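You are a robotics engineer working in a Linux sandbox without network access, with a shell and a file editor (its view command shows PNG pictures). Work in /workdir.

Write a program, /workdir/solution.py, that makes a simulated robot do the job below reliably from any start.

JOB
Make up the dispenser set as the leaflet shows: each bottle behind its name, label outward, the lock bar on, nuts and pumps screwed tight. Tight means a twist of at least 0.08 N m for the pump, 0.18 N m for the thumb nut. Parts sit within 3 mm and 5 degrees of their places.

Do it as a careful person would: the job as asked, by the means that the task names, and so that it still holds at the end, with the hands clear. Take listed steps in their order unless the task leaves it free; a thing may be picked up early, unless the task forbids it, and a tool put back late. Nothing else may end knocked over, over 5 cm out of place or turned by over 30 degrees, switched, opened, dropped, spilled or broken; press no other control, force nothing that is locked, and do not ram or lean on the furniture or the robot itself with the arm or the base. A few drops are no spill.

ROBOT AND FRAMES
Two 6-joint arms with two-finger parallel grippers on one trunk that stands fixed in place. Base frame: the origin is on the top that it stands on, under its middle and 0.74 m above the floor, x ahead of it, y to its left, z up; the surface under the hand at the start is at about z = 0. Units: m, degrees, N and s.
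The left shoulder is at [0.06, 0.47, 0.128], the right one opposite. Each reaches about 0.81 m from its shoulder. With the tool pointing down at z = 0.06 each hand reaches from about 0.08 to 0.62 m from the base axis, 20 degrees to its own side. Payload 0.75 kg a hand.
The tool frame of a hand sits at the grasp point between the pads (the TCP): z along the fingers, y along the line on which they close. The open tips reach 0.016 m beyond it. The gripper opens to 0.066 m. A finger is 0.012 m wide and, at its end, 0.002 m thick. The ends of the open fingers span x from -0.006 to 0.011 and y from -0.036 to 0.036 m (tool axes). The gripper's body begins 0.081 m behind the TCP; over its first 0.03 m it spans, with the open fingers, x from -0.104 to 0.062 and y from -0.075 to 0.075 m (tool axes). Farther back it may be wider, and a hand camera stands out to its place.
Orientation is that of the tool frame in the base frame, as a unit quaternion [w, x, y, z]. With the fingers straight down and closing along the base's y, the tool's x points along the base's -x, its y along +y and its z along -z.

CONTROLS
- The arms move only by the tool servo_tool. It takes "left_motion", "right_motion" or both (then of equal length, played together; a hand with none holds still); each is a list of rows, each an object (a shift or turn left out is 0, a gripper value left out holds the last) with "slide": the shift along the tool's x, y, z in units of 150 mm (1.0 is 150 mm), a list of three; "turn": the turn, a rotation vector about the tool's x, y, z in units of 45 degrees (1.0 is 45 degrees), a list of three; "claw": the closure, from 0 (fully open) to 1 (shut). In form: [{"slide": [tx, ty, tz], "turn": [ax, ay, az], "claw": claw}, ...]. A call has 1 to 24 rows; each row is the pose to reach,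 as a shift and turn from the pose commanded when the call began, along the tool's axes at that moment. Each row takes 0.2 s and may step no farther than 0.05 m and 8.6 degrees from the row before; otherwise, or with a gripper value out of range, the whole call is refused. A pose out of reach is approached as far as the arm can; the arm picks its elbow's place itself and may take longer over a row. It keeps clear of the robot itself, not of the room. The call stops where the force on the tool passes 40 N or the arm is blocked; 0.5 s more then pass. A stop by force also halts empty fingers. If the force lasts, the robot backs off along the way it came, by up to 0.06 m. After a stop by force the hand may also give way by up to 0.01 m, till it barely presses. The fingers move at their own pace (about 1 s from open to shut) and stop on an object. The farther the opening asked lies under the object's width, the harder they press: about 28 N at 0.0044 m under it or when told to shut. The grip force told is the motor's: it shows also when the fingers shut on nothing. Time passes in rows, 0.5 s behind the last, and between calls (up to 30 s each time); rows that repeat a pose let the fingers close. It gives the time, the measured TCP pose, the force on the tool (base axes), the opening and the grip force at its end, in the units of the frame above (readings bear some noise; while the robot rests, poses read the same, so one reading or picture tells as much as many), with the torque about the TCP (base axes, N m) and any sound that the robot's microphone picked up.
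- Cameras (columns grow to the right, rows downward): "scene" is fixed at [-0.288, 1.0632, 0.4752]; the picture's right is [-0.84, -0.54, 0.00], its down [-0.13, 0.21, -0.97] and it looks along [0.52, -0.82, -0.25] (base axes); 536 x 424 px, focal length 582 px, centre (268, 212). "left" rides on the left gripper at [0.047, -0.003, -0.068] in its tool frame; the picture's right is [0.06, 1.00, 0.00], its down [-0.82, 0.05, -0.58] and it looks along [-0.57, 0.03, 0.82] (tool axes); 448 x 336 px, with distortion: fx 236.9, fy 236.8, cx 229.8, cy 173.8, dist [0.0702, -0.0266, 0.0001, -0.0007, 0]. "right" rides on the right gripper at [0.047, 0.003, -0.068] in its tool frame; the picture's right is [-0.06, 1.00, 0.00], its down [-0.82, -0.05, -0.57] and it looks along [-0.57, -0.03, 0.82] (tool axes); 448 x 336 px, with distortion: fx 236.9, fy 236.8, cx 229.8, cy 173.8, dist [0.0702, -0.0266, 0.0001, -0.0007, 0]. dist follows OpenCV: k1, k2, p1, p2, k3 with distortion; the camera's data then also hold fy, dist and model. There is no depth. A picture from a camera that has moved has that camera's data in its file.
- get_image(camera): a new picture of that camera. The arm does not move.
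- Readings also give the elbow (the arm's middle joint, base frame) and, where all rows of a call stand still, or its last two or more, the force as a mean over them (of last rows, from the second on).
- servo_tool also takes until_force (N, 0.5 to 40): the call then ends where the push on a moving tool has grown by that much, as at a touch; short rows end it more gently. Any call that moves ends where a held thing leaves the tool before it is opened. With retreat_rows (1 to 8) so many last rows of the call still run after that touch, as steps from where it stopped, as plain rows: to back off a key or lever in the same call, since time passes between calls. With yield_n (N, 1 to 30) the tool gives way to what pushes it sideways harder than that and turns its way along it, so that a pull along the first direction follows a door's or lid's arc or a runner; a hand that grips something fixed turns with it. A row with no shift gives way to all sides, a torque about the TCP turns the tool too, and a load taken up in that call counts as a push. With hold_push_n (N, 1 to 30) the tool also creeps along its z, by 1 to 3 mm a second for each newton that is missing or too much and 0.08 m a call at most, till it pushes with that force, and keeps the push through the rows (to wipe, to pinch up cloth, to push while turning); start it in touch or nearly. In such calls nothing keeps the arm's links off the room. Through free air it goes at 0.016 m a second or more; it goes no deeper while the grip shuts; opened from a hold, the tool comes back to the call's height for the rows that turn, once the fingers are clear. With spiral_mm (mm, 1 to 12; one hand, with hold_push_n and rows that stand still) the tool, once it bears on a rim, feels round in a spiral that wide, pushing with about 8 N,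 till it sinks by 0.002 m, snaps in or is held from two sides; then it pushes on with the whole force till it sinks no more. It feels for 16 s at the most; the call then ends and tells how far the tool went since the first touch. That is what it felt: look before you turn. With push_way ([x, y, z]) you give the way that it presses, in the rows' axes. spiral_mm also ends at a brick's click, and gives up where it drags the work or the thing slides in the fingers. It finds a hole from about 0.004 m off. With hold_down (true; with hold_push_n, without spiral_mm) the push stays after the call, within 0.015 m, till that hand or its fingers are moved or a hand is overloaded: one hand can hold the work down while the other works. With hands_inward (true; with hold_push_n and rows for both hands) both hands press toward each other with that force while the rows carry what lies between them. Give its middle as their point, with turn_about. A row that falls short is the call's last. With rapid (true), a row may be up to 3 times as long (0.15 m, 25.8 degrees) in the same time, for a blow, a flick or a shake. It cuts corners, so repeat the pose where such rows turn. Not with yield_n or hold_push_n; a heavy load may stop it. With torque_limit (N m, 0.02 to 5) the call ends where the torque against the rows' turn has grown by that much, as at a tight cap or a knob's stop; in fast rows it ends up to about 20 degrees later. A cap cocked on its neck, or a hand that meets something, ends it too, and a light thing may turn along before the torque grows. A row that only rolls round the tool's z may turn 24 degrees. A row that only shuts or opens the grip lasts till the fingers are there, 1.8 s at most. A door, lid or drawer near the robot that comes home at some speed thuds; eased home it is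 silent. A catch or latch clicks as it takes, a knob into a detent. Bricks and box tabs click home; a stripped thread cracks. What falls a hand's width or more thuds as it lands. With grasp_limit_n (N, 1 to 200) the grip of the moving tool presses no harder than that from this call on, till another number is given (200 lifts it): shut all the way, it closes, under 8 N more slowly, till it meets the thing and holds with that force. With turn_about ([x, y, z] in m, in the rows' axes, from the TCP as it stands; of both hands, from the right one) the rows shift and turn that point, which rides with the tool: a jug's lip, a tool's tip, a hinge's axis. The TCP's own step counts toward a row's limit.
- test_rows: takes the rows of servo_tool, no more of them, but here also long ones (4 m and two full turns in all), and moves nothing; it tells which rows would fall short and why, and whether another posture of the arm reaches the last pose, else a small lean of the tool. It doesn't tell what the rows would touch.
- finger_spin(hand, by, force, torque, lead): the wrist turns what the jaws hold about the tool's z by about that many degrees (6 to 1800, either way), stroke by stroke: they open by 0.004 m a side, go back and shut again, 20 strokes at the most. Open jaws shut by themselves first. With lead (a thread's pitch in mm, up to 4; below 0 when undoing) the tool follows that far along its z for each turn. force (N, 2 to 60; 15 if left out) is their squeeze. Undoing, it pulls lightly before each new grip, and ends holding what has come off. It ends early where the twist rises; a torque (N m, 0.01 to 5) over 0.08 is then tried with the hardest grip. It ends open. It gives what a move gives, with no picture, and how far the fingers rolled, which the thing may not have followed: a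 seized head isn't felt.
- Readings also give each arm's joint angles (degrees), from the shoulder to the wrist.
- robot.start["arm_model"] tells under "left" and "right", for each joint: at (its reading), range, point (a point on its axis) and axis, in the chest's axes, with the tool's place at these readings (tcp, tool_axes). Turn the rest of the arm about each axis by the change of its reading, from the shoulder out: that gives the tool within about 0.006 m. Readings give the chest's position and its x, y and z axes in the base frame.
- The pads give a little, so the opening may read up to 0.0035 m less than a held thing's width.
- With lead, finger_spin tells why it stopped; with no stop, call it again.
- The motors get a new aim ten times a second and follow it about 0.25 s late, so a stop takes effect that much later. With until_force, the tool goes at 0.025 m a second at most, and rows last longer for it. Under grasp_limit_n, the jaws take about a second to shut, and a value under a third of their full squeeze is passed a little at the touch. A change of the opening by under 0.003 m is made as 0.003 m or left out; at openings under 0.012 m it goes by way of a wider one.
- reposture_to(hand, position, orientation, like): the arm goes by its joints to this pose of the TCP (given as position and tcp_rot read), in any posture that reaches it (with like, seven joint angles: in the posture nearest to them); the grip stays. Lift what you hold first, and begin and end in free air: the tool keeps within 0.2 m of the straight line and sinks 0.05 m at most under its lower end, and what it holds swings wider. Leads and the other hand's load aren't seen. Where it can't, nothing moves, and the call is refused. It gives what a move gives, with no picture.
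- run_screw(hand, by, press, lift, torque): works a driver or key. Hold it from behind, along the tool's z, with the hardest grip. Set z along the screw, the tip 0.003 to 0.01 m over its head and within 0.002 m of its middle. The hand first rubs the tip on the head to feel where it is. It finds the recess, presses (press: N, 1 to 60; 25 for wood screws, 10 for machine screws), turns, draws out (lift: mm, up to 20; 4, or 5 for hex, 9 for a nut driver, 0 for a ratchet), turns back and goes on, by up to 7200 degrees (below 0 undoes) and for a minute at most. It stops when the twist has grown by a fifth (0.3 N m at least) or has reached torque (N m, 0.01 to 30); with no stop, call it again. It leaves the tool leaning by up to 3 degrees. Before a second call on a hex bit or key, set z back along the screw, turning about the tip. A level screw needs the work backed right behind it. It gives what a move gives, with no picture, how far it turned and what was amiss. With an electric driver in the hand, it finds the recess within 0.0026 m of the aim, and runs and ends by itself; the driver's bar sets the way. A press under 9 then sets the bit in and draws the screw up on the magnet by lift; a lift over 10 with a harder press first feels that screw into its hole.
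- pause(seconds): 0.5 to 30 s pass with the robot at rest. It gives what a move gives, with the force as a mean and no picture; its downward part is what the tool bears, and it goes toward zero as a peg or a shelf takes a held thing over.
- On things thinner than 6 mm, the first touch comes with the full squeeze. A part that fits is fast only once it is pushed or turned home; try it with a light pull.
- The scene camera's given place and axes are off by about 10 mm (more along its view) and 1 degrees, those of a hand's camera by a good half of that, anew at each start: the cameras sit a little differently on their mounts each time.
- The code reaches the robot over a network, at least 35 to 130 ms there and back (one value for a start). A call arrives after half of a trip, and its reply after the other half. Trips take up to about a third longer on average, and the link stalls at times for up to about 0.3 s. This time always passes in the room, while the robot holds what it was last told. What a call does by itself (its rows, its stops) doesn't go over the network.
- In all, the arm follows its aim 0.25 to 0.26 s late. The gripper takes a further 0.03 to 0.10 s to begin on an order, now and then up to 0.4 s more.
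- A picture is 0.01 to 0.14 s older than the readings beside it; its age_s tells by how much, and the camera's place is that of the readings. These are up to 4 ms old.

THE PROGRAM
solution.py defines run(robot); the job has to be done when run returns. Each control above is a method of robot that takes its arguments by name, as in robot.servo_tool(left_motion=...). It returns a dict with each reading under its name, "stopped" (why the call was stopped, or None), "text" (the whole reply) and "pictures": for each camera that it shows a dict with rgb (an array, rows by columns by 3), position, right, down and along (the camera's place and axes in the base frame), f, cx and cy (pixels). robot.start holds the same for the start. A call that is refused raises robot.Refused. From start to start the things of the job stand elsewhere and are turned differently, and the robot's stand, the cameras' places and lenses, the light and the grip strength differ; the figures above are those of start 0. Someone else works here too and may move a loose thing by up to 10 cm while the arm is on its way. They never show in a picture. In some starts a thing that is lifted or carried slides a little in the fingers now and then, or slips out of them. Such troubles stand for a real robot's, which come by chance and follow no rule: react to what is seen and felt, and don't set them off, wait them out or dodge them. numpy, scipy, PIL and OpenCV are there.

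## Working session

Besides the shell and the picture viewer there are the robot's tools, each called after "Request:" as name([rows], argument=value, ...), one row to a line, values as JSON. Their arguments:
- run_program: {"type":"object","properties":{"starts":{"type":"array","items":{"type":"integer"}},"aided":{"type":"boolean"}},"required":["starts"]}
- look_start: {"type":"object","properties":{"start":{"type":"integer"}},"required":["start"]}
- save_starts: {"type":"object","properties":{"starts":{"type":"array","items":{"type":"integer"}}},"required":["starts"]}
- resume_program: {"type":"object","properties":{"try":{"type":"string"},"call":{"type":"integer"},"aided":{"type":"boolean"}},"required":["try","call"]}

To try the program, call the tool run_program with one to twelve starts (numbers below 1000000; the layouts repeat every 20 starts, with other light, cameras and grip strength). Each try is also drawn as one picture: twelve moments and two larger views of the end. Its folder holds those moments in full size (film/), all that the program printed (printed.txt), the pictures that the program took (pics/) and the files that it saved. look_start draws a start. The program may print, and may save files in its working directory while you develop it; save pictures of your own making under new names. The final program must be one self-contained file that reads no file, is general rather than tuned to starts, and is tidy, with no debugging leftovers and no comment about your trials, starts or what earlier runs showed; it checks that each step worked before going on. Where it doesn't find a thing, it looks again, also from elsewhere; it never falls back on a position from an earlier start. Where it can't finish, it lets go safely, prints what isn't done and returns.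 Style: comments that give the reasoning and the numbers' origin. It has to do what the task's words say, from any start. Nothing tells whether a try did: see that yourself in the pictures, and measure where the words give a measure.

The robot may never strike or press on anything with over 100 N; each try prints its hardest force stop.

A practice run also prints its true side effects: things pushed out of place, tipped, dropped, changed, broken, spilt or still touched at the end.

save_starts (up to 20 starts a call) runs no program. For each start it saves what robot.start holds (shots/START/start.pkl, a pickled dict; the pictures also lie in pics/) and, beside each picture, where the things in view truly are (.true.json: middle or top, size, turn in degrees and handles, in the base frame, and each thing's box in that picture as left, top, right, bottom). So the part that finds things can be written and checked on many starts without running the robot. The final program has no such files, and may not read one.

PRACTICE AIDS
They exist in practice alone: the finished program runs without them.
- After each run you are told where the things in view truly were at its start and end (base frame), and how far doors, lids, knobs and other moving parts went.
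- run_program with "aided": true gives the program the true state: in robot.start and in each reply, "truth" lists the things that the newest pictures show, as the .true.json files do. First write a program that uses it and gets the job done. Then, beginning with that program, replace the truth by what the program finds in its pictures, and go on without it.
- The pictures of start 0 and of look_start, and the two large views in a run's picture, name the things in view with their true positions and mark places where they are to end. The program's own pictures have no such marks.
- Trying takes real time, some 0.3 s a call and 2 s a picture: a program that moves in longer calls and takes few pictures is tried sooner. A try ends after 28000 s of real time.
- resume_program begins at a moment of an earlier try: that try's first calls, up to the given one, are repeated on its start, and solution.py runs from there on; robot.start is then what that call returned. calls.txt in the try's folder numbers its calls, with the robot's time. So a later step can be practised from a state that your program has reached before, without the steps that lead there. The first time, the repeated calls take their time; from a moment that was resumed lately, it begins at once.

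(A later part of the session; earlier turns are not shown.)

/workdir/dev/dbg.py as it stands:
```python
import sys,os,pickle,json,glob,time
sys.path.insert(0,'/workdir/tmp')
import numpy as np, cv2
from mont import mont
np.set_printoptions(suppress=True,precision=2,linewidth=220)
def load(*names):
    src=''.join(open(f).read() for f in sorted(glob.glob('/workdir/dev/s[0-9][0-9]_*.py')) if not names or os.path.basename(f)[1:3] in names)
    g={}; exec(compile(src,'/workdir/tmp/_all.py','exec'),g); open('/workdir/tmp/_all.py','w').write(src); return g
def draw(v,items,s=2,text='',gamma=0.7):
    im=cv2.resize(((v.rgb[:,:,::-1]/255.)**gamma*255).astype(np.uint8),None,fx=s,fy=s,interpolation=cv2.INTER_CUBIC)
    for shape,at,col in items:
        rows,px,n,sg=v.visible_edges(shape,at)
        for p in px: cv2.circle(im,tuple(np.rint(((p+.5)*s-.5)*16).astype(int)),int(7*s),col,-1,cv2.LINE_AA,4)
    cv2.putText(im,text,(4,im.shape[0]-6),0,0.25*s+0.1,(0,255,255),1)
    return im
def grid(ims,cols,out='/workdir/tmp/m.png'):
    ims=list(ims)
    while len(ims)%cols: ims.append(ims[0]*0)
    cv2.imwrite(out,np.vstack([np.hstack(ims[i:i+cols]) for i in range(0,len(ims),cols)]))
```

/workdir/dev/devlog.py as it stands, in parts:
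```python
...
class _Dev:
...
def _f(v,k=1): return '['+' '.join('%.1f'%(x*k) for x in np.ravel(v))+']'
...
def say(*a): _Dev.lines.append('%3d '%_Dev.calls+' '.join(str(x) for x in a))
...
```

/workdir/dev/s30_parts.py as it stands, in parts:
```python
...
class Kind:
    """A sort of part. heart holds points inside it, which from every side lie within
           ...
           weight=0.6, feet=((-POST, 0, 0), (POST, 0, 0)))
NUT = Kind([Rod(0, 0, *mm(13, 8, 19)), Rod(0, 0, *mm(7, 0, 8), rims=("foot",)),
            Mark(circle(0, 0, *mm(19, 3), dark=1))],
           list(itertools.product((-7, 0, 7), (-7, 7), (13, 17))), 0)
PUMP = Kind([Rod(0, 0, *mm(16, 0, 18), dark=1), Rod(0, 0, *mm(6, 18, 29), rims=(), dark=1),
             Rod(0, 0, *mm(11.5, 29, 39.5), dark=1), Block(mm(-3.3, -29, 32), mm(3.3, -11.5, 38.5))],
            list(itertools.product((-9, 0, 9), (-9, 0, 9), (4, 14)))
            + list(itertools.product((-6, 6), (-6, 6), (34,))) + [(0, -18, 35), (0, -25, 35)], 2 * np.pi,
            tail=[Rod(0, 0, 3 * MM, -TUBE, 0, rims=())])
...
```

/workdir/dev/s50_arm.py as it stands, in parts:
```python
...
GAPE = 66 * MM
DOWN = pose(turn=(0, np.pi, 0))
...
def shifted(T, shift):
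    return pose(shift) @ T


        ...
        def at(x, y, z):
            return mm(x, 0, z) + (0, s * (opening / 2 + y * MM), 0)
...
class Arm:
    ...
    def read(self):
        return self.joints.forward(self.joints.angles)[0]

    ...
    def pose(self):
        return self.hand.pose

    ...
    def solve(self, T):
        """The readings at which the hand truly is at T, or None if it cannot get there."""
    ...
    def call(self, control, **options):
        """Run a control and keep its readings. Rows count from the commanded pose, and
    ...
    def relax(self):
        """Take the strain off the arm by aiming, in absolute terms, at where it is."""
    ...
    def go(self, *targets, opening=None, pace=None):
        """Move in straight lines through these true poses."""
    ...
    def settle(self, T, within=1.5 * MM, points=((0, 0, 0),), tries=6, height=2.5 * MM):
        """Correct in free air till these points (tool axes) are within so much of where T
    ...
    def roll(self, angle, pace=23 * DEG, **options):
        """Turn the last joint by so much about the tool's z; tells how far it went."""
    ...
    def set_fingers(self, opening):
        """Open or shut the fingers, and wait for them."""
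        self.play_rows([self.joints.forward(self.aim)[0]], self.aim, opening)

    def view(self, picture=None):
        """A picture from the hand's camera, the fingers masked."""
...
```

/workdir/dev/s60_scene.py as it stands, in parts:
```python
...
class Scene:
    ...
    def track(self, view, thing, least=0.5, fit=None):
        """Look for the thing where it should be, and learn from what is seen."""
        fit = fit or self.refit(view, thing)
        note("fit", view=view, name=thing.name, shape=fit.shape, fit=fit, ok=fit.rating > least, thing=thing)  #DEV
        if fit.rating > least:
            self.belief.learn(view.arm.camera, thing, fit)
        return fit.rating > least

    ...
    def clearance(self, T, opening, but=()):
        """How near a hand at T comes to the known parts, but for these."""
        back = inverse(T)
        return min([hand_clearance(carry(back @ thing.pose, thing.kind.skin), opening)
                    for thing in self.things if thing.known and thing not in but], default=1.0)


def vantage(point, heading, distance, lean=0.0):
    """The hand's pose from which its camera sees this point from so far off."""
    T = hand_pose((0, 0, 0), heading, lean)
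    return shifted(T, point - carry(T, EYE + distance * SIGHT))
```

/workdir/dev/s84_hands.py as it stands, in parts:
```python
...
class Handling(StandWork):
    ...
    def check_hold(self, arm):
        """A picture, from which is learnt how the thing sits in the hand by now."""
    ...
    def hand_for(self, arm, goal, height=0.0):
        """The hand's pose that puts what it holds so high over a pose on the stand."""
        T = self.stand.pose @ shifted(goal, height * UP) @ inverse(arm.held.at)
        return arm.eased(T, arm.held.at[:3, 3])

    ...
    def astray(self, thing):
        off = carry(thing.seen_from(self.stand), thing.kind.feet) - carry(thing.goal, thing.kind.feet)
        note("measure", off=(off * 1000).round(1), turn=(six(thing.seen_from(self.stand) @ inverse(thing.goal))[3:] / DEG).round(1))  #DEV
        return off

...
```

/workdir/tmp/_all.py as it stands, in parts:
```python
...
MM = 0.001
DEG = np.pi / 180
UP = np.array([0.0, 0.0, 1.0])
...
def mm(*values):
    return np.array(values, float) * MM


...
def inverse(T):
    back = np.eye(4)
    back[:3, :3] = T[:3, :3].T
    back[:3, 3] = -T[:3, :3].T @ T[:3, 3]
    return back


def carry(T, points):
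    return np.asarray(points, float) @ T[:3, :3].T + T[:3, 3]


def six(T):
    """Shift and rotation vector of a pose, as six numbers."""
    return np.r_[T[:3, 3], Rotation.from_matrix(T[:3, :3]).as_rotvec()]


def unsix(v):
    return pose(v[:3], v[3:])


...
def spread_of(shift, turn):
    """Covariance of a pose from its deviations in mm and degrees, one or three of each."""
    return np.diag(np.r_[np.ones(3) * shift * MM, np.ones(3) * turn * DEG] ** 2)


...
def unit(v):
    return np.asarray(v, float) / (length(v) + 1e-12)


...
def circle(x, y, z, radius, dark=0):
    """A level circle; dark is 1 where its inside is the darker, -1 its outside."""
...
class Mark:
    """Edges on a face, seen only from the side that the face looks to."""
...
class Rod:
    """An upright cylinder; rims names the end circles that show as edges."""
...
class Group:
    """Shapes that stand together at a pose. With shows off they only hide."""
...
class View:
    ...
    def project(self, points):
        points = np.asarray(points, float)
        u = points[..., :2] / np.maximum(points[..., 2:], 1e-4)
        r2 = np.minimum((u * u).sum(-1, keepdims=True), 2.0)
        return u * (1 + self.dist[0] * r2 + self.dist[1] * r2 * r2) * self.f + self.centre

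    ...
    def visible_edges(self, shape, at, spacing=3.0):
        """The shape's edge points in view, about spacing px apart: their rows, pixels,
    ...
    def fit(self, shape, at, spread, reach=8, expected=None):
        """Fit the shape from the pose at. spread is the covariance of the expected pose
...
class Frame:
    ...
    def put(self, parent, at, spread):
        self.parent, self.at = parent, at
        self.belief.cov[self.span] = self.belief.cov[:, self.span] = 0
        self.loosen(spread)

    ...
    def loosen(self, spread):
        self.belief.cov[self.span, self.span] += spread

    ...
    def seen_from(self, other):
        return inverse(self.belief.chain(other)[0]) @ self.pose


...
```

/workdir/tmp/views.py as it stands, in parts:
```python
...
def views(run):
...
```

```bash
cd /workdir; cat > dev/e9.py <<'E'
def resume(job):
    arm=job.left
    def truth():
        T=[(t['yaw']) for t in _Dev.replies[-1][2]['truth'] if t['name'] in('thumb nut','dispenser stand') and t['centre'][2]>.05]
        return T
    def step(d,tag):
        a,r=arm.roll(d*DEG)
        v=arm.view()
        say(tag,round(a/DEG,1),'J6',round(arm.joints.angles[5]/DEG,1),'lag',round((arm.aim-arm.joints.angles)[5]/DEG,1),r['left_wrist_torque'],arm.opening,arm.squeeze,truth(),r.get('sound'),[k for k in r if 'sound' in k or 'hear' in k])
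    arm.relax()
    step(10,'free'); step(10,'free'); step(-10,'free'); step(-10,'free')
    arm.set_fingers(0)
    for i in range(10): step(-2,'undo')
    for i in range(14): step(3,'tight')
    for i in range(3): step(20,'tight')
    arm.relax(); arm.set_fingers(40*MM); step(-5,'free'); arm.set_fingers(0)
    for i in range(10): step(-2,'undo')
E
python3 build.py dev/e9.py 028_start9 351
```

```text
1756 lines[ WARN:0@0.315] global loadsave.cpp:275 findDecoder imread_('/workdir/runs/028_start9/pics/000_left.png'): can't open/read file: check file path/integrity
```

Request:
resume_program(try="028_start9", call=351, aided=true)

```text
start 9: the program ran to its end; ended at 552 s after 90 calls; force stops 0; side effects: none; picture: runs/029_start9/film.png
truly, at the start (base frame, m): dispenser stand middle [0.37, 0.033, 0.064], turned -177.0 degrees; shampoo bottle middle [0.343, 0.361, 0.068], turned -100.0 degrees; conditioner bottle middle [0.441, 0.343, 0.068], turned -100.0 degrees; body wash bottle middle [0.244, 0.379, 0.068], turned -100.0 degrees; lock bar middle [0.375, -0.118, 0.024], turned -6.0 degrees; pump middle [0.275, -0.198, 0.074], turned -96.0 degrees; pump middle [0.347, -0.188, 0.074], turned -63.0 degrees; pump middle [0.444, -0.215, 0.074], turned -96.0 degrees; thumb nut middle [0.377, 0.268, 0.016], turned -10.0 degrees; blue bottle tray middle [0.337, 0.326, 0.007], turned -100.0 degrees; blue pump tray middle [0.371, -0.162, 0.047], turned -96.0 degrees; dispenser leaflet middle [0.689, -0.02, 0.133], turned -88.0 degrees
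truly, at the end (base frame, m): dispenser stand middle [0.224, 0.0, 0.064], turned -168.0 degrees; shampoo bottle middle [0.289, 0.013, 0.074], turned -169.0 degrees; conditioner bottle middle [0.224, -0.001, 0.074], turned -168.0 degrees; body wash bottle middle [0.159, -0.014, 0.074], turned -168.0 degrees; lock bar middle [0.224, -0.001, 0.112], turned 12.0 degrees; pump middle [0.347, -0.188, 0.074], turned -63.0 degrees; pump middle [0.444, -0.215, 0.074], turned -96.0 degrees; thumb nut middle [0.343, 0.025, 0.125], turned -76.0 degrees; thumb nut middle [0.377, 0.268, 0.016], turned -10.0 degrees; blue pump tray middle [0.371, -0.162, 0.047], turned -96.0 degrees; blue bottle tray middle [0.337, 0.326, 0.007], turned -100.0 degrees; dispenser leaflet middle [0.689, -0.02, 0.133], turned -88.0 degrees
```

```bash
cd /workdir; grep -v " go \|reposture" runs/029_start9/dev.txt | cut -c1-200 | head -44
```

```text
354 free 9.2 J6 -52.4 lag -0.8 [0.04, 0.07, 0.09] 0.0406 0.2 [-167.0, -74.0] None []
356 free 10.1 J6 -62.3 lag -0.9 [0.03, 0.06, 0.1] 0.0406 0.3 [-167.0, -74.0] None []
358 free -8.7 J6 -53.5 lag 0.3 [-0.02, -0.05, -0.07] 0.0406 0.1 [-167.0, -74.0] None []
360 free -10.0 J6 -43.4 lag 0.2 [0.02, 0.03, -0.08] 0.0406 0.0 [-167.0, -74.0] None []
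363 undo -1.5 J6 -41.8 lag 0.6 [-0.07, -0.01, -0.35] 0.0237 32.8 [-167.0, -73.0] None []
365 undo -1.8 J6 -39.9 lag 0.7 [-0.14, -0.05, -0.32] 0.0237 32.9 [-167.0, -73.0] None []
367 undo -1.9 J6 -37.9 lag 0.7 [-0.09, -0.07, -0.26] 0.0234 33.0 [-167.0, -73.0] None []
369 undo -1.8 J6 -36.0 lag 0.8 [-0.1, 0.04, -0.17] 0.0234 33.1 [-167.0, -73.0] None []
371 undo -2.1 J6 -33.8 lag 0.6 [-0.11, -0.03, -0.27] 0.0234 32.8 [-167.0, -73.0] None []
373 undo -2.4 J6 -31.3 lag 0.1 [0.07, 0.02, 0.0] 0.0226 32.2 [-167.0, -72.0] None []
375 undo -1.6 J6 -29.6 lag 0.4 [0.15, 0.03, -0.08] 0.0221 32.8 [-167.0, -72.0] None []
377 undo -2.1 J6 -27.5 lag 0.3 [0.18, 0.2, -0.05] 0.0218 33.2 [-167.0, -72.0] None []
379 undo -2.0 J6 -25.4 lag 0.2 [-0.08, 0.01, -0.06] 0.0216 32.8 [-167.0, -72.0] None []
381 undo -1.6 J6 -23.8 lag 0.6 [0.02, -0.05, -0.18] 0.0213 32.7 [-167.0, -72.0] None []
383 tight 1.5 J6 -25.3 lag -0.9 [-0.04, -0.06, 0.26] 0.0213 32.6 [-167.0, -73.0] None []
385 tight 2.8 J6 -28.3 lag -0.9 [0.2, 0.15, 0.44] 0.0213 33.5 [-167.0, -74.0] None []
387 tight 3.9 J6 -32.1 lag -0.1 [-0.08, 0.09, -0.09] 0.0174 32.7 [-167.0, -74.0] None []
389 tight 2.9 J6 -34.8 lag -0.4 [0.12, -0.06, -0.01] 0.0166 32.8 [-167.0, -74.0] None []
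391 tight 2.3 J6 -37.1 lag -1.2 [0.03, 0.16, 0.41] 0.0164 33.2 [-167.0, -74.0] None []
393 tight 3.2 J6 -40.2 lag -1.0 [-0.23, -0.16, 0.29] 0.0164 33.0 [-168.0, -76.0] None []
395 tight 3.9 J6 -44.1 lag -0.1 [0.17, 0.11, -0.02] 0.0146 33.1 [-168.0, -76.0] None []
397 tight 2.9 J6 -46.8 lag -0.4 [-0.01, 0.01, 0.04] 0.013 33.2 [-168.0, -76.0] None []
399 tight 2.9 J6 -49.6 lag -0.6 [-0.03, -0.01, 0.09] 0.012 33.0 [-168.0, -76.0] None []
401 tight 3.2 J6 -52.6 lag -0.6 [-0.01, 0.09, 0.14] 0.0112 33.4 [-168.0, -76.0] None []
402 CALL servo_tool {} t 529.5 stopped in row 2 (left hand): the held thing left the tool; the commanded pose is now the measured one
403 tight 3.4 J6 -56.0 lag 0.1 [0.0, 0.06, -0.02] 0.0 23.1 [-168.0, -76.0] None []
406 tight 1.9 J6 -57.9 lag -0.9 [0.07, 0.06, 0.07] 0.0 23.2 [-168.0, -76.0] None []
408 tight 3.7 J6 -61.4 lag -0.4 [0.1, 0.03, 0.05] 0.0 22.9 [-168.0, -76.0] None []
410 tight 3.2 J6 -64.5 lag -0.3 [0.06, 0.08, 0.06] 0.0 23.1 [-168.0, -76.0] None []
412 tight 19.7 J6 -84.3 lag -0.5 [0.1, -0.03, 0.03] 0.0 22.2 [-168.0, -76.0] None []
414 tight 20.3 J6 -104.5 lag -0.3 [0.12, 0.04, 0.1] 0.0 23.1 [-168.0, -76.0] None []
416 tight 20.1 J6 -124.4 lag -0.4 [-0.01, -0.11, 0.09] 0.0 22.7 [-168.0, -76.0] None []
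420 free -4.8 J6 -119.6 lag 0.4 [-0.01, 0.07, -0.19] 0.039 0.0 [-168.0, -76.0] None []
423 undo -2.1 J6 -117.4 lag 0.1 [0.07, -0.01, -0.09] 0.0 25.8 [-168.0, -76.0] None []
425 undo -1.8 J6 -115.4 lag 0.2 [-0.04, -0.07, -0.09] 0.0 25.8 [-168.0, -76.0] None []
427 undo -1.8 J6 -113.5 lag 0.2 [-0.03, -0.11, -0.05] 0.0 25.3 [-168.0, -76.0] None []
429 undo -1.8 J6 -111.5 lag 0.2 [0.0, -0.06, -0.09] 0.0 25.9 [-168.0, -76.0] None []
431 undo -1.8 J6 -109.5 lag 0.2 [-0.01, -0.08, -0.08] 0.0 25.8 [-168.0, -76.0] None []
433 undo -1.5 J6 -107.8 lag 0.5 [-0.05, -0.08, -0.09] 0.0 25.5 [-168.0, -76.0] None []
435 undo -2.0 J6 -105.6 lag 0.3 [-0.07, -0.1, -0.1] 0.0 26.1 [-168.0, -76.0] None []
437 undo -1.8 J6 -103.4 lag 0.2 [-0.06, 0.02, -0.09] 0.0 26.1 [-168.0, -76.0] None []
439 undo -1.8 J6 -101.5 lag 0.2 [-0.07, -0.13, -0.06] 0.0 25.5 [-168.0, -76.0] None []
441 undo -1.9 J6 -99.4 lag 0.2 [-0.05, -0.11, -0.05] 0.0 25.8 [-168.0, -76.0] None []
441 left zeros [1.8 0.0 -0.1 -4.3 -0.6 4.7] mount [5.4 -3.5 1.7] sag [0.1 -1.3 0.0 0.0 -0.5 0.1]
```

```bash
cd /workdir; cat > dev/e8.py <<'E'
def resume(job):
    arm=job.left; nut=arm.held
    job.bar.put(job.stand,job.bar.goal,spread_of((.4,.4,.2),(.1,.05,.15)))
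    for b in job.bottles: b.put(job.stand,b.goal,spread_of((.5,.5,.2),(.3,.3,1)))
    def look():
        arm.hand.loosen(spread_of(0.7,0.2)); v=job.check_hold(arm); job.track(v,job.stand); job.track(v,job.bar)
        T={t['name']:t for t in _Dev.replies[-1][2]['truth'][::-1] if t['centre'][2]>.05}
        n=T.get('thumb nut'); s=T.get('dispenser stand'); rel=nut.seen_from(job.stand)
        tr=' z%.0f t%d'%(n['centre'][2]*1000-125.5,n['tilt']) if n else ''
        off=job.astray(nut)
        return off[0,2], _f(off,1000)+_f(six(rel@inverse(nut.goal))[3:5]/DEG)+' TRUE'+tr+' '+str(s and (s['centre'][:2],s['yaw']))+' inhand '+_f(six(DOWN@nut.at)/[MM,MM,MM,DEG,DEG,DEG])
    for off in ((0,0),(2,0),(0,2),(-2,0),(0,-2),(2,2),(-2,-2),(0,0)):
        g=shifted(nut.goal,mm(*off,0)); P=nut.at[:3,3]
        arm.go(job.hand_for(arm,g,0.030),pace=0.004)
        _,a=look()
        ok=arm.settle(job.hand_for(arm,g,0.020),0.8*MM,[P],4,3*MM)
        arm.go(job.hand_for(arm,g,0.005),pace=0.002); z,a1=look()
        say('PECK',off,ok,a,'\n  down',a1)
        if z>9*MM:
            arm.roll(-170*DEG,10*DEG); arm.roll(270*DEG,12*DEG); arm.roll(-100*DEG,10*DEG)
            z,a2=look(); say('\n  rolled',a2)
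        arm.relax(); arm.go(shifted(arm.pose,0.02*UP),pace=0.002)
E
python3 build.py dev/e8.py 024_start9 217
```

```text
1761 lines
```

Request:
resume_program(try="024_start9", call=217, aided=true)

```text
start 9: the program ran to its end; ended at 487 s after 98 calls; force stops 0; side effects: soap nut0 is still touched; picture: runs/030_start9/film.png
truly, at the start (base frame, m): dispenser stand middle [0.37, 0.033, 0.064], turned -177.0 degrees; shampoo bottle middle [0.343, 0.361, 0.068], turned -100.0 degrees; conditioner bottle middle [0.441, 0.343, 0.068], turned -100.0 degrees; body wash bottle middle [0.244, 0.379, 0.068], turned -100.0 degrees; lock bar middle [0.375, -0.118, 0.024], turned -6.0 degrees; pump middle [0.275, -0.198, 0.074], turned -96.0 degrees; pump middle [0.347, -0.188, 0.074], turned -63.0 degrees; pump middle [0.444, -0.215, 0.074], turned -96.0 degrees; thumb nut middle [0.377, 0.268, 0.016], turned -10.0 degrees; blue bottle tray middle [0.337, 0.326, 0.007], turned -100.0 degrees; blue pump tray middle [0.371, -0.162, 0.047], turned -96.0 degrees; dispenser leaflet middle [0.689, -0.02, 0.133], turned -88.0 degrees
truly, at the end (base frame, m): dispenser stand middle [0.222, -0.002, 0.064], turned -169.0 degrees; shampoo bottle middle [0.287, 0.01, 0.074], turned -170.0 degrees; conditioner bottle middle [0.222, -0.003, 0.074], turned -169.0 degrees; body wash bottle middle [0.157, -0.015, 0.074], turned -170.0 degrees; lock bar middle [0.223, -0.003, 0.112], turned 11.0 degrees; pump middle [0.347, -0.188, 0.074], turned -63.0 degrees; pump middle [0.444, -0.215, 0.074], turned -96.0 degrees; thumb nut middle [0.341, 0.022, 0.158], turned -53.0 degrees; thumb nut middle [0.377, 0.268, 0.016], turned -10.0 degrees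; blue pump tray middle [0.371, -0.162, 0.047], turned -96.0 degrees; blue bottle tray middle [0.337, 0.326, 0.007], turned -100.0 degrees; dispenser leaflet middle [0.689, -0.02, 0.133], turned -88.0 degrees
```

```bash
cd /workdir; d=$(ls -d runs/* | tail -1); grep "PECK\|  down\|  rolled\|Trouble\|Error" $d/dev.txt | cut -c1-200
```

```text
221 PECK (0, 0) True [-0.4 -0.1 21.0][-1.0 -0.1] TRUE z20 t2 ([0.222, -0.002], -169.0) inhand [-1.5 -0.0 -24.8 -0.1 0.0 -0.1] 
  down [-0.2 -0.2 13.6][-5.6 0.7] TRUE z12 t0 ([0.222, -0.002], -169.0) inhand [-3.4 -0.1 -23.6 0.1 6.3 -0.1]
  rolled [-1.2 -0.9 13.8][-5.6 1.0] TRUE z12 t1 ([0.222, -0.002], -169.0) inhand [-3.5 -0.1 -23.4 0.1 6.6 -0.1]
235 PECK (2, 0) False [2.6 1.2 14.1][-2.0 -0.7] TRUE z12 t3 ([0.222, -0.002], -169.0) inhand [-3.5 -0.1 -23.4 -0.1 6.7 -0.1] 
  down [2.3 1.7 14.0][1.2 0.5] TRUE z12 t6 ([0.222, -0.002], -169.0) inhand [-3.5 -0.1 -23.4 -0.1 6.8 -0.1]
  rolled [0.5 0.3 13.8][0.6 1.0] TRUE z12 t5 ([0.222, -0.002], -169.0) inhand [-3.6 -0.1 -23.4 -0.1 6.9 -0.1]
249 PECK (0, 2) False [0.5 2.5 32.4][-0.3 0.0] TRUE z32 t5 ([0.222, -0.002], -169.0) inhand [-3.7 -0.1 -23.3 -0.0 7.0 -0.1] 
  down [-0.5 3.9 13.9][0.6 0.6] TRUE z12 t6 ([0.222, -0.002], -169.0) inhand [-3.7 -0.1 -23.3 0.1 7.0 -0.1]
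  rolled [-4.4 6.5 11.6][1.1 0.9] TRUE z10 t7 ([0.222, -0.001], -169.0) inhand [-3.7 -0.1 -23.3 -0.1 7.1 -0.1]
262 PECK (-2, 0) True [-2.1 -2.8 25.9][-1.1 -0.2] TRUE z26 t5 ([0.222, -0.002], -169.0) inhand [-3.8 -0.2 -23.2 -0.1 7.1 -0.1] 
  down [-3.9 2.7 12.3][1.0 0.3] TRUE z12 t7 ([0.222, -0.002], -169.0) inhand [-3.8 -0.2 -23.2 -0.0 7.1 -0.1]
  rolled [-3.1 7.5 11.0][0.9 0.7] TRUE z10 t7 ([0.222, -0.001], -169.0) inhand [-3.7 -0.2 -23.2 -0.0 7.1 -0.1]
274 PECK (0, -2) True [-1.1 -0.7 26.9][-0.1 -0.5] TRUE z28 t7 ([0.222, -0.002], -169.0) inhand [-3.8 -0.2 -23.2 -0.1 7.0 -0.1] 
  down [0.9 -1.4 8.5][0.4 0.3] TRUE z8 t7 ([0.222, -0.002], -169.0) inhand [-3.6 -0.2 -23.2 -0.1 6.9 -0.1]
282 PECK (2, 2) True [0.8 3.0 33.4][1.1 0.1] TRUE z34 t7 ([0.222, -0.002], -169.0) inhand [-3.5 -0.2 -23.2 -0.1 6.7 -0.1] 
  down [0.5 3.8 12.1][1.0 0.2] TRUE z12 t7 ([0.222, -0.002], -169.0) inhand [-3.5 -0.2 -23.3 -0.0 6.7 -0.1]
  rolled [3.0 2.4 11.8][0.8 0.3] TRUE z12 t6 ([0.222, -0.002], -169.0) inhand [-3.5 -0.2 -23.3 0.0 6.8 -0.1]
295 PECK (-2, -2) True [1.2 -0.2 31.0][0.1 0.2] TRUE z32 t6 ([0.222, -0.002], -169.0) inhand [-3.6 -0.2 -23.2 -0.1 7.0 -0.1] 
  down [-3.3 -0.4 11.4][0.5 0.2] TRUE z12 t6 ([0.222, -0.002], -169.0) inhand [-3.6 -0.2 -23.2 -0.1 7.1 -0.1]
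  rolled [-0.7 -0.5 5.7][0.3 -0.1] TRUE z6 t7 ([0.222, -0.002], -169.0) inhand [-3.6 -0.1 -23.0 -0.1 7.0 -0.1]
309 PECK (0, 0) False [-2.6 0.9 29.9][-0.1 0.1] TRUE z30 t6 ([0.222, -0.002], -169.0) inhand [-3.4 -0.2 -23.0 -0.2 7.0 -0.1] 
  down [-0.2 0.7 11.2][0.5 0.1] TRUE z12 t7 ([0.222, -0.002], -169.0) inhand [-3.4 -0.2 -23.0 -0.3 7.0 -0.1]
  rolled [0.6 -0.4 8.1][0.4 0.0] TRUE z8 t6 ([0.222, -0.002], -169.0) inhand [-3.4 -0.2 -23.1 -0.3 6.9 -0.1]
```

```bash
cd /workdir; grep -n "hold\|thumb nut r" runs/030_start9/dev.txt | head -8 | cut -c1-160; ls runs/030_start9/v*.jpg | head -5; python3 - <<'E'
import cv2,glob,numpy as np
d='runs/030_start9'
vs=sorted(glob.glob(d+'/v*.jpg'))[:2]
ps=sorted(glob.glob(d+'/pics/*left.png'),key=lambda f:int(f.split('/')[-1].split('_')[0]))
print(vs,ps[:4],len(ps))
rows=[]
for v in vs:
    im=cv2.imread(v); rows.append(cv2.resize(im[250:560,280:640],None,fx=2,fy=2))
cv2.imwrite('tmp/m.png',np.hstack(rows))
E
```

```text
2:219 hold {'steady': 0.6863, 'slid': 0.7147}
3:219    l OK  thumb nut r0.69 m0.72 n75 c0.00 s0 in hand [-1.5 -0.0 -24.8 -0.1 0.0 -0.1]
8:221 hold {'steady': 0.6228, 'slid': 0.7184}
9:221    l OK  thumb nut r0.72 m0.76 n76 c0.00 s1 in hand [-3.4 -0.1 -23.6 0.1 6.3 -0.1]
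15:225 hold {'steady': 0.7138, 'slid': 0.7204}
16:225    l OK  thumb nut r0.71 m0.75 n75 c0.00 s0 in hand [-3.5 -0.1 -23.4 0.1 6.6 -0.1]
25:229 hold {'steady': 0.7393, 'slid': 0.747}
26:229    l OK  thumb nut r0.74 m0.78 n76 c0.00 s0 in hand [-3.5 -0.1 -23.4 -0.1 6.7 -0.1]
runs/030_start9/v219.jpg
runs/030_start9/v221.jpg
runs/030_start9/v225.jpg
runs/030_start9/v229.jpg
runs/030_start9/v235.jpg
['runs/030_start9/v219.jpg', 'runs/030_start9/v221.jpg'] ['runs/030_start9/pics/257_left.png', 'runs/030_start9/pics/259_left.png', 'runs/030_start9/pics/264_left.png', 'runs/030_start9/pics/268_left.png'] 23
```

View /workdir/tmp/m.png

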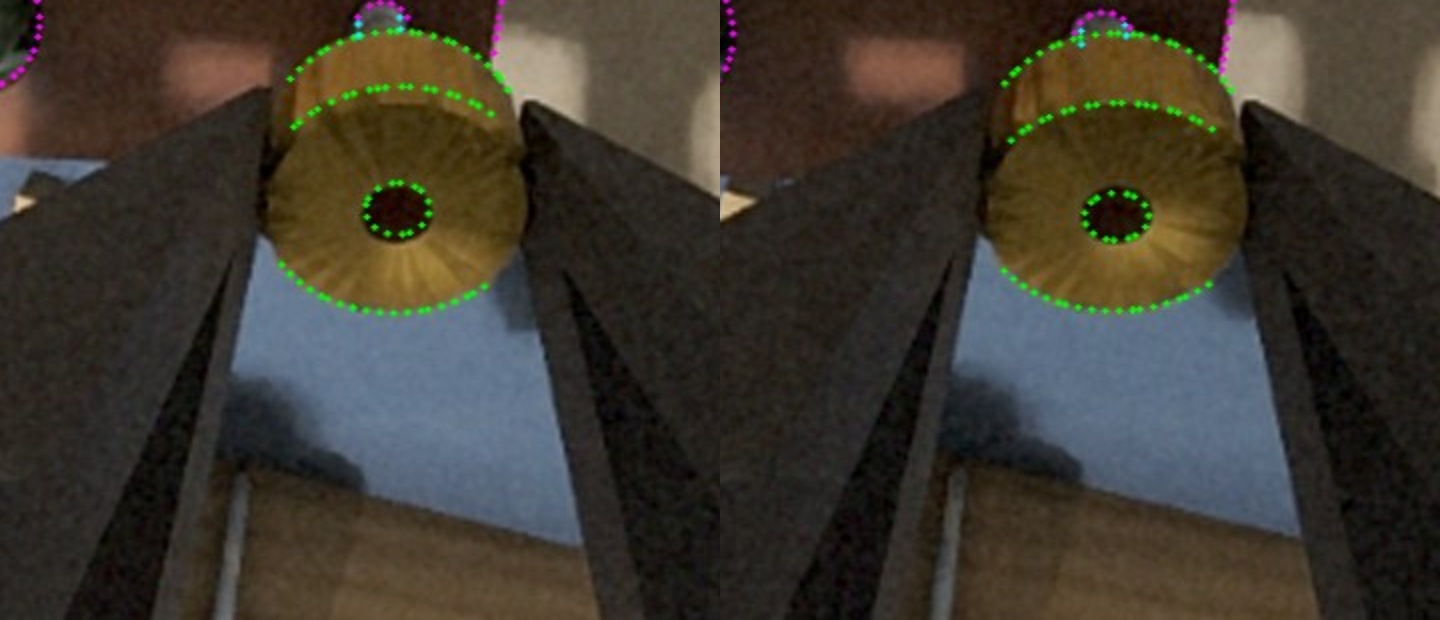

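```bash
cd /workdir; cat > dev/e9.py <<'E'
def resume(job):
    arm=job.left
    nut=[n for n in job.nuts if n.parent is job.stand][0]
    nut.put(job.stand,nut.goal,spread_of((.3,.3,.5),.3))
    job.bar.put(job.stand,job.bar.goal,spread_of((.4,.4,.2),(.1,.05,.15)))
    arm.go(shifted(arm.pose,0.05*UP),opening=GAPE)
    for hd,d,lean in ((-80,0.13,0),(-80,0.15,30),(-80,0.16,55),(-80,0.17,70),(-40,0.16,55),(-110,0.16,40)):
        T=vantage(nut.middle,hd*DEG,d,lean*DEG)
        if arm.solve(T) is None or job.clearance(T,GAPE)<0.008: say('skip',hd,lean,job.clearance(T,GAPE)); continue
        arm.go(shifted(T,0.03*UP),T); v=arm.view(); job.track(v,job.stand); job.track(v,job.bar); job.track(v,nut); job.astray(nut)
    arm.go(shifted(arm.pose,0.05*UP))
E
python3 build.py dev/e9.py 028_start9 363 2>&1 | tail -1
```

```text
1750 lines
```

Request:
resume_program(try="028_start9", call=363)

```text
start 9: the program crashed; ended at 514 s after 1 calls; force stops 0; side effects: none; picture: runs/031_start9/film.png
truly, at the start (base frame, m): dispenser stand middle [0.37, 0.033, 0.064], turned -177.0 degrees; shampoo bottle middle [0.343, 0.361, 0.068], turned -100.0 degrees; conditioner bottle middle [0.441, 0.343, 0.068], turned -100.0 degrees; body wash bottle middle [0.244, 0.379, 0.068], turned -100.0 degrees; lock bar middle [0.375, -0.118, 0.024], turned -6.0 degrees; pump middle [0.275, -0.198, 0.074], turned -96.0 degrees; pump middle [0.347, -0.188, 0.074], turned -63.0 degrees; pump middle [0.444, -0.215, 0.074], turned -96.0 degrees; thumb nut middle [0.377, 0.268, 0.016], turned -10.0 degrees; blue bottle tray middle [0.337, 0.326, 0.007], turned -100.0 degrees; blue pump tray middle [0.371, -0.162, 0.047], turned -96.0 degrees; dispenser leaflet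 middle [0.689, -0.02, 0.133], turned -88.0 degrees
truly, at the end (base frame, m): dispenser stand middle [0.223, 0.003, 0.064], turned -167.0 degrees; shampoo bottle middle [0.287, 0.018, 0.074], turned -167.0 degrees; conditioner bottle middle [0.222, 0.002, 0.074], turned -167.0 degrees; body wash bottle middle [0.158, -0.013, 0.074], turned -167.0 degrees; lock bar middle [0.223, 0.002, 0.112], turned 13.0 degrees; pump middle [0.347, -0.188, 0.074], turned -63.0 degrees; pump middle [0.444, -0.215, 0.074], turned -96.0 degrees; thumb nut middle [0.341, 0.031, 0.125], turned -74.0 degrees; thumb nut middle [0.377, 0.268, 0.016], turned -10.0 degrees; blue pump tray middle [0.371, -0.162, 0.047], turned -96.0 degrees; blue bottle tray middle [0.337, 0.326, 0.007], turned -100.0 degrees; dispenser leaflet middle [0.689, -0.02, 0.133], turned -88.0 degrees
Traceback (most recent call last):
  File "solution.py", line 1740, in run
    try: _run(_Recorder(robot))
         ~~~~^^^^^^^^^^^^^^^^^^
  File "solution.py", line 1680, in run
    resume(job)
    ~~~~~~^^^^^
  File "solution.py", line 1669, in resume
    arm.go(shifted(T,0.03*UP),T); v=arm.view(); job.track(v,job.stand); job.track(v,job.bar); job.track(v,nut); job.astray(nut)
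    ~~~~~~^^^^^^^^^^^^^^^^^^^^^^
  File "solution.py", line 925, in go
    raise Trouble(f"the {self.side} hand cannot reach {T[:3, 3].round(3)}")
<run_path>.Trouble: the left hand cannot reach [0.343 0.012 0.218]
```

```bash
cd /workdir; d=$(ls -d runs/* | tail -1); grep "skip\|OK\|BAD\|Trouble\|Error" $d/dev.txt | cut -c1-200; cat tmp/views.py; ls $d/pics | tail -7
```

```text
    raise Trouble(f"the {self.side} hand cannot reach {T[:3, 3].round(3)}")
<run_path>.Trouble: the left hand cannot reach [0.343 0.012 0.218]
"""views(run): the View objects of a dev run by call, with .pose the believed camera pose"""
import sys; sys.path.insert(0,'/workdir/dev')
from dbg import *
G=load(); globals().update({k:v for k,v in G.items() if k not in('draw','grid','load')})
def views(run):
    d='/workdir/runs/'+run; L=pickle.load(open(d+'/log.pkl','rb')); R=L['replies']
    files=sorted((f for f in glob.glob(d+'/pics/*.png') if not os.path.basename(f).startswith('000_')),key=lambda f:int(os.path.basename(f).split('_')[0]))
    idx=[i for i,x in enumerate(R) if i and not isinstance(x[2],str) and x[2]['pictures']]
    files=files[len(files)-len(idx):]
    base=int(open(d+'/dev.txt').read().split('\n')[-2].split()[0])-(len(R)-1)
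    out={}
    for i,f in zip(idx,files):
        side,p=list(R[i][2]['pictures'].items())[0]
        v=View(dict(p,rgb=cv2.imread(f)[:,:,::-1].copy())); v.side=side; v.call=i+base
        v.entries=es=[e for e in L['log'] if e['call']==v.call]
        ok=[e for e in es if e['ok'] and e['world'] is not None]
        if ok: v.pose=ok[0]['world']@inverse(ok[0]['at'])
        if es:
            for hull in finger_hulls(es[0]['opening']): v.cover(carry(inverse(es[0]['mount']),hull))
        out[v.call]=v
    return out
415_left.json
415_left.png
```

```bash
cd /workdir; sed -i 's/arm.go(shifted(T,0.03\*UP),T)/arm.go(arm.eased(shifted(T,0.02*UP)),T)/; s/((-80,0.13,0),/((-80,0.12,8),/; s/^    arm.go(shifted(arm.pose,0.05\*UP))$/    pass/' dev/e9.py; python3 build.py dev/e9.py 028_start9 363 2>&1 | tail -1
```

```text
1750 lines
```

Request:
resume_program(try="028_start9", call=363)

```text
start 9: the program ran to its end; ended at 536 s after 13 calls; force stops 0; side effects: none; picture: runs/032_start9/film.png
truly, at the start (base frame, m): dispenser stand middle [0.37, 0.033, 0.064], turned -177.0 degrees; shampoo bottle middle [0.343, 0.361, 0.068], turned -100.0 degrees; conditioner bottle middle [0.441, 0.343, 0.068], turned -100.0 degrees; body wash bottle middle [0.244, 0.379, 0.068], turned -100.0 degrees; lock bar middle [0.375, -0.118, 0.024], turned -6.0 degrees; pump middle [0.275, -0.198, 0.074], turned -96.0 degrees; pump middle [0.347, -0.188, 0.074], turned -63.0 degrees; pump middle [0.444, -0.215, 0.074], turned -96.0 degrees; thumb nut middle [0.377, 0.268, 0.016], turned -10.0 degrees; blue bottle tray middle [0.337, 0.326, 0.007], turned -100.0 degrees; blue pump tray middle [0.371, -0.162, 0.047], turned -96.0 degrees; dispenser leaflet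 middle [0.689, -0.02, 0.133], turned -88.0 degrees
truly, at the end (base frame, m): dispenser stand middle [0.223, 0.003, 0.064], turned -167.0 degrees; shampoo bottle middle [0.287, 0.018, 0.074], turned -167.0 degrees; conditioner bottle middle [0.222, 0.002, 0.074], turned -167.0 degrees; body wash bottle middle [0.158, -0.013, 0.074], turned -167.0 degrees; lock bar middle [0.223, 0.002, 0.112], turned 13.0 degrees; pump middle [0.275, -0.198, 0.074], turned -96.0 degrees; pump middle [0.347, -0.188, 0.074], turned -63.0 degrees; pump middle [0.444, -0.215, 0.074], turned -96.0 degrees; thumb nut middle [0.341, 0.031, 0.125], turned -74.0 degrees; thumb nut middle [0.377, 0.268, 0.016], turned -10.0 degrees; blue pump tray middle [0.371, -0.162, 0.047], turned -96.0 degrees; blue bottle tray middle [0.337, 0.326, 0.007], turned -100.0 degrees; dispenser leaflet middle [0.689, -0.02, 0.133], turned -88.0 degrees
```

```bash
cd /workdir; d=$(ls -d runs/* | tail -1); grep "skip\|OK\|BAD\|Trouble\|Error" $d/dev.txt | cut -c1-200; cat > tmp/crop.py <<'E'
import sys; sys.path.insert(0,'/workdir/tmp')
from views import *
run,name,half,s=sys.argv[1],sys.argv[2],int(sys.argv[3]),int(sys.argv[4]); want=[int(a) for a in sys.argv[5:]]
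kind={'thumb nut':NUT,'pump':PUMP}[name]
out=[]
for c,v in views(run).items():
    es=[e for e in v.entries if e['name'].endswith(name)]
    if not es or want and c not in want: continue
    at=es[0]['at']; p=np.rint(v.project(carry(at,kind.middle))).astype(int)
    im=np.pad(((v.rgb[:,:,::-1]/255)**.6*255).astype(np.uint8),((half*2,)*2,(half*2,)*2,(0,0)))[p[1]+half:p[1]+3*half,p[0]+half:p[0]+3*half]
    im=cv2.resize(im,None,fx=s,fy=s,interpolation=cv2.INTER_CUBIC)
    for q in v.visible_edges(kind.whole,at)[1]: cv2.circle(im,tuple(np.rint((q-p+half+.5)*s-.5).astype(int)),1,(0,255,0),-1)
    cv2.putText(im,str(c),(3,16),0,.6,(0,255,255),1); out.append(im)
n=min(len(out),max(1,1500//(2*half*s)))
while len(out)%n: out.append(out[0]*0)
cv2.imwrite('/workdir/tmp/m.png',np.vstack([np.hstack(out[i:i+n]) for i in range(0,len(out),n)]))
E
python3 tmp/crop.py $(basename $d) "thumb nut" 40 6
```

```text
366    l BAD stand r0.40 m0.43 n71 c0.00 s2 [222.5 -0.6 -1.7] yaw -169.6 tilt 0.2
366    l BAD lock bar r0.43 m0.60 n231 c0.00 s31 [221.9 2.6 108.9] yaw -168.6 tilt 0.8
366    l BAD thumb nut r0.39 m0.47 n108 c0.00 s20 [341.5 26.2 111.2] yaw -79.6 tilt 0.1
368    l OK  stand r0.58 m0.62 n76 c0.00 s6 [223.7 0.4 -3.0] yaw -169.5 tilt 0.5
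368    l BAD lock bar r0.27 m0.72 n203 c0.00 s65 [222.0 3.0 109.7] yaw -168.1 tilt 1.0
368    l BAD thumb nut r0.41 m0.45 n87 c0.00 s9 [342.5 24.1 112.9] yaw -79.4 tilt 0.5
370    l OK  stand r0.63 m0.70 n37 c0.00 s1 [220.5 -0.0 1.2] yaw -169.5 tilt 0.1
370    l BAD lock bar r0.49 m0.50 n187 c0.00 s3 [221.1 -1.0 108.7] yaw -169.5 tilt 0.3
370    l BAD thumb nut r0.45 m0.47 n77 c0.00 s3 [340.7 23.2 118.1] yaw -79.5 tilt 0.2
372    l OK  stand r0.66 m0.72 n44 c0.00 s3 [221.2 0.2 1.2] yaw -169.4 tilt 0.1
372    l BAD lock bar r0.40 m0.45 n186 c0.00 s15 [221.0 0.8 111.7] yaw -169.7 tilt 1.2
372    l OK  thumb nut r0.54 m0.61 n52 c0.00 s10 [342.0 22.7 120.5] yaw -79.5 tilt 0.3
374    l BAD stand r0.37 m0.41 n34 c0.00 s0 [220.8 -0.7 0.8] yaw -169.6 tilt 0.1
374    l OK  lock bar r0.51 m0.84 n152 c0.00 s39 [219.2 5.0 111.1] yaw -169.0 tilt 0.5
374    l OK  thumb nut r0.53 m0.60 n81 c0.00 s15 [339.5 29.1 118.2] yaw -78.9 tilt 0.7
376    l BAD stand r0.33 m0.70 n216 c0.00 s52 [216.3 0.6 -1.7] yaw -168.3 tilt 0.1
376    l OK  lock bar r0.52 m0.61 n184 c0.00 s19 [218.4 -5.0 107.6] yaw -168.1 tilt 0.4
376    l BAD thumb nut r0.26 m0.28 n77 c0.00 s2 [339.2 19.2 115.5] yaw -78.6 tilt 0.5
```

View /workdir/tmp/m.png

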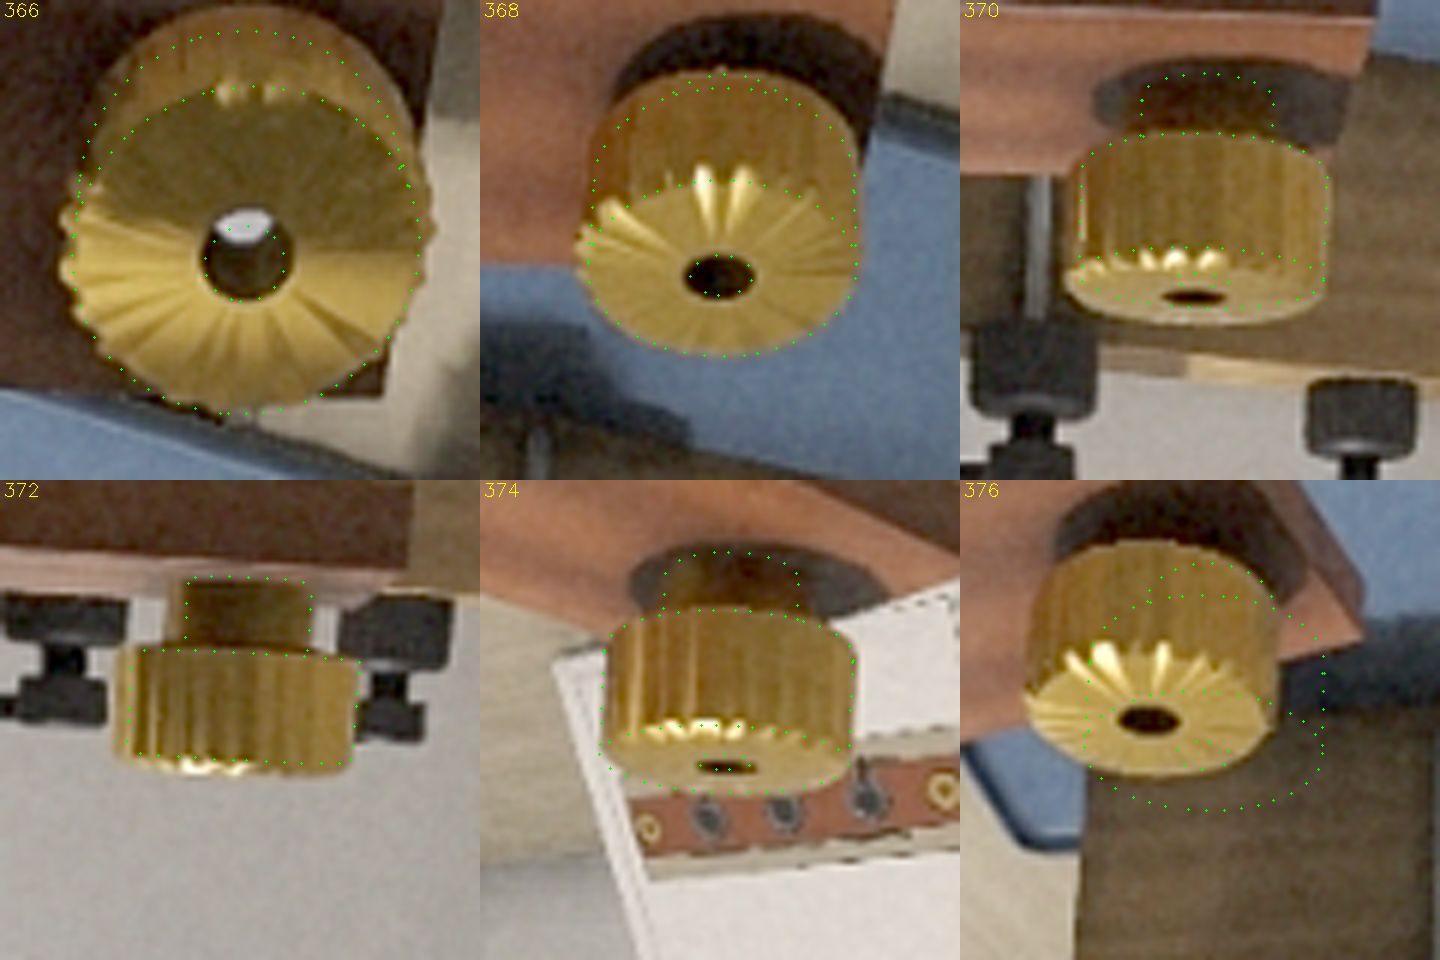

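```bash
cd /workdir; cat > tmp/nutfit.py <<'E'
import sys; sys.path.insert(0,'/workdir/tmp')
from views import *
V=views('030_start9'); W=views('032_start9')
def mk(r,z0,rt,hole,zt=19): return Group([Rod(0,0,*mm(r,z0,18),rims=("foot",)),Rod(0,0,*mm(rt,18,zt),rims=("top",)),Rod(0,0,*mm(8,0,z0),rims=("foot",)),Mark(circle(0,0,*mm(zt,hole),dark=1))])
for dims in [(13,8,13,3),(13,7,13,3.4),(13,7,12.4,3.4),(12.8,7,12.4,3.4),(12.8,7,12,3.4),(12.8,7,12.4,3.2),(12.8,6.5,12.4,3.3),(12.8,7.5,12.2,3.3)]:
    sh=mk(*dims); res=[];ms=[]
    for c,v in V.items():
        es=[e for e in v.entries if e['name']=='thumb nut']
        if not es or c>262: continue
        e=es[0]; at0=inverse(e['mount'])@inverse(DOWN)@pose(mm(-1,0,-24.8))
        best=max((v.fit(sh,at0@unsix(np.r_[mm(dx,0,0),0,t*DEG,0]),spread_of((3,.5,3),(.5,8,.1)),8,at0) for dx,t in ((0,0),(-2,6),(1,-3))),key=lambda f:f.match)
        res.append(six(DOWN@e['mount']@best.at)/[MM,MM,MM,DEG,DEG,DEG]); ms.append(best.match)
    m2=[]
    for c,v in W.items():
        es=[e for e in v.entries if e['name']=='thumb nut']
        if not es: continue
        at0=es[0]['at']; 
        m2.append(max(v.fit(sh,pose(unit(at0[:3,3])*d)@at0,spread_of(8,1),14).match for d in (0,-.005,-.01)))
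    print(dims,np.mean(res,0).round(1)[[0,2,4]],np.std(res,0).round(1)[[0,2,4]],'%.2f'%np.mean(ms),np.round(m2,2))
E
python3 tmp/nutfit.py
```

```text
(13, 8, 13, 3) [ -3.8 -23.2   7.1] [0.1 0.1 0.3] 0.76 [0.68 0.68 0.69 0.77 0.76 0.34]
(13, 7, 13, 3.4) [ -2.  -25.    5.3] [0.1 0.1 0.3] 0.88 [0.65 0.72 0.75 0.77 0.72 0.32]
(13, 7, 12.4, 3.4) [ -1.8 -24.2   2.6] [0.1 0.1 0.4] 0.90 [0.71 0.75 0.78 0.82 0.75 0.3 ]
(12.8, 7, 12.4, 3.4) [ -2.3 -23.7   3.2] [0.1 0.1 0.4] 0.90 [0.67 0.74 0.78 0.78 0.73 0.33]
(12.8, 7, 12, 3.4) [ -2.2 -23.    1.2] [0.1 0.1 0.3] 0.87 [0.7  0.73 0.78 0.82 0.75 0.33]
(12.8, 7, 12.4, 3.2) [ -2.4 -23.6   3.1] [0.1 0.1 0.3] 0.89 [0.69 0.75 0.77 0.78 0.73 0.32]
(12.8, 6.5, 12.4, 3.3) [ -1.7 -24.2   2.4] [0.1 0.1 0.3] 0.91 [0.69 0.72 0.8  0.74 0.75 0.31]
(12.8, 7.5, 12.2, 3.3) [ -2.9 -22.8   2.9] [0.1 0.1 0.3] 0.90 [0.7  0.74 0.71 0.71 0.72 0.31]
```

```bash
cd /workdir; python3 - <<'E'
s=open('dev/s30_parts.py').read()
a=s.index('NUT = Kind'); b=s.index('PUMP = Kind')
s=s[:a]+'''NUT = Kind([Rod(0, 0, *mm(8, 0, 7), rims=("foot",)), Rod(0, 0, *mm(13, 7, 18), rims=("foot",)),
            Rod(0, 0, *mm(12.2, 18, 19), rims=("top",)), Mark(circle(0, 0, *mm(19, 3.4), dark=1))],
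           list(itertools.product((-7, 0, 7), (-7, 7), (13, 17))), 0)
'''+s[b:]
open('dev/s30_parts.py','w').write(s)
s=open('dev/e8.py').read()
s=s.replace('''arm.roll(-170*DEG,10*DEG); arm.roll(270*DEG,12*DEG); arm.roll(-100*DEG,10*DEG)''','''arm.call("servo_tool",left_motion=[{}]*4,hold_push_n=5,spiral_mm=4)''')
s=s.replace("mm(*off,0)","mm(*off,0)+mm(0,-1.2,0)").replace("((0,0),(2,0),(0,2),(-2,0),(0,-2),(2,2),(-2,-2),(0,0))","((0,0),(1.5,0),(0,1.5),(-1.5,0),(0,-1.5),(0,0),(0,0),(0,0))")
open('dev/e8.py','w').write(s)
E
python3 build.py dev/e8.py 024_start9 217 2>&1 | tail -1
```

```text
1761 lines
```

Request:
resume_program(try="024_start9", call=217, aided=true)

```text
start 9: the program ran to its end; ended at 449 s after 82 calls; force stops 0; side effects: soap nut0 is still touched; picture: runs/033_start9/film.png
truly, at the start (base frame, m): dispenser stand middle [0.37, 0.033, 0.064], turned -177.0 degrees; shampoo bottle middle [0.343, 0.361, 0.068], turned -100.0 degrees; conditioner bottle middle [0.441, 0.343, 0.068], turned -100.0 degrees; body wash bottle middle [0.244, 0.379, 0.068], turned -100.0 degrees; lock bar middle [0.375, -0.118, 0.024], turned -6.0 degrees; pump middle [0.275, -0.198, 0.074], turned -96.0 degrees; pump middle [0.347, -0.188, 0.074], turned -63.0 degrees; pump middle [0.444, -0.215, 0.074], turned -96.0 degrees; thumb nut middle [0.377, 0.268, 0.016], turned -10.0 degrees; blue bottle tray middle [0.337, 0.326, 0.007], turned -100.0 degrees; blue pump tray middle [0.371, -0.162, 0.047], turned -96.0 degrees; dispenser leaflet middle [0.689, -0.02, 0.133], turned -88.0 degrees
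truly, at the end (base frame, m): dispenser stand middle [0.222, -0.001, 0.064], turned -169.0 degrees; shampoo bottle middle [0.287, 0.011, 0.074], turned -169.0 degrees; conditioner bottle middle [0.222, -0.002, 0.074], turned -169.0 degrees; body wash bottle middle [0.157, -0.015, 0.074], turned -169.0 degrees; lock bar middle [0.223, -0.002, 0.112], turned 11.0 degrees; pump middle [0.347, -0.188, 0.074], turned -63.0 degrees; pump middle [0.444, -0.215, 0.074], turned -96.0 degrees; thumb nut middle [0.342, 0.022, 0.151], turned -49.0 degrees; thumb nut middle [0.377, 0.268, 0.016], turned -10.0 degrees; blue pump tray middle [0.371, -0.162, 0.047], turned -96.0 degrees; blue bottle tray middle [0.337, 0.326, 0.007], turned -100.0 degrees; dispenser leaflet middle [0.689, -0.02, 0.133], turned -88.0 degrees
```

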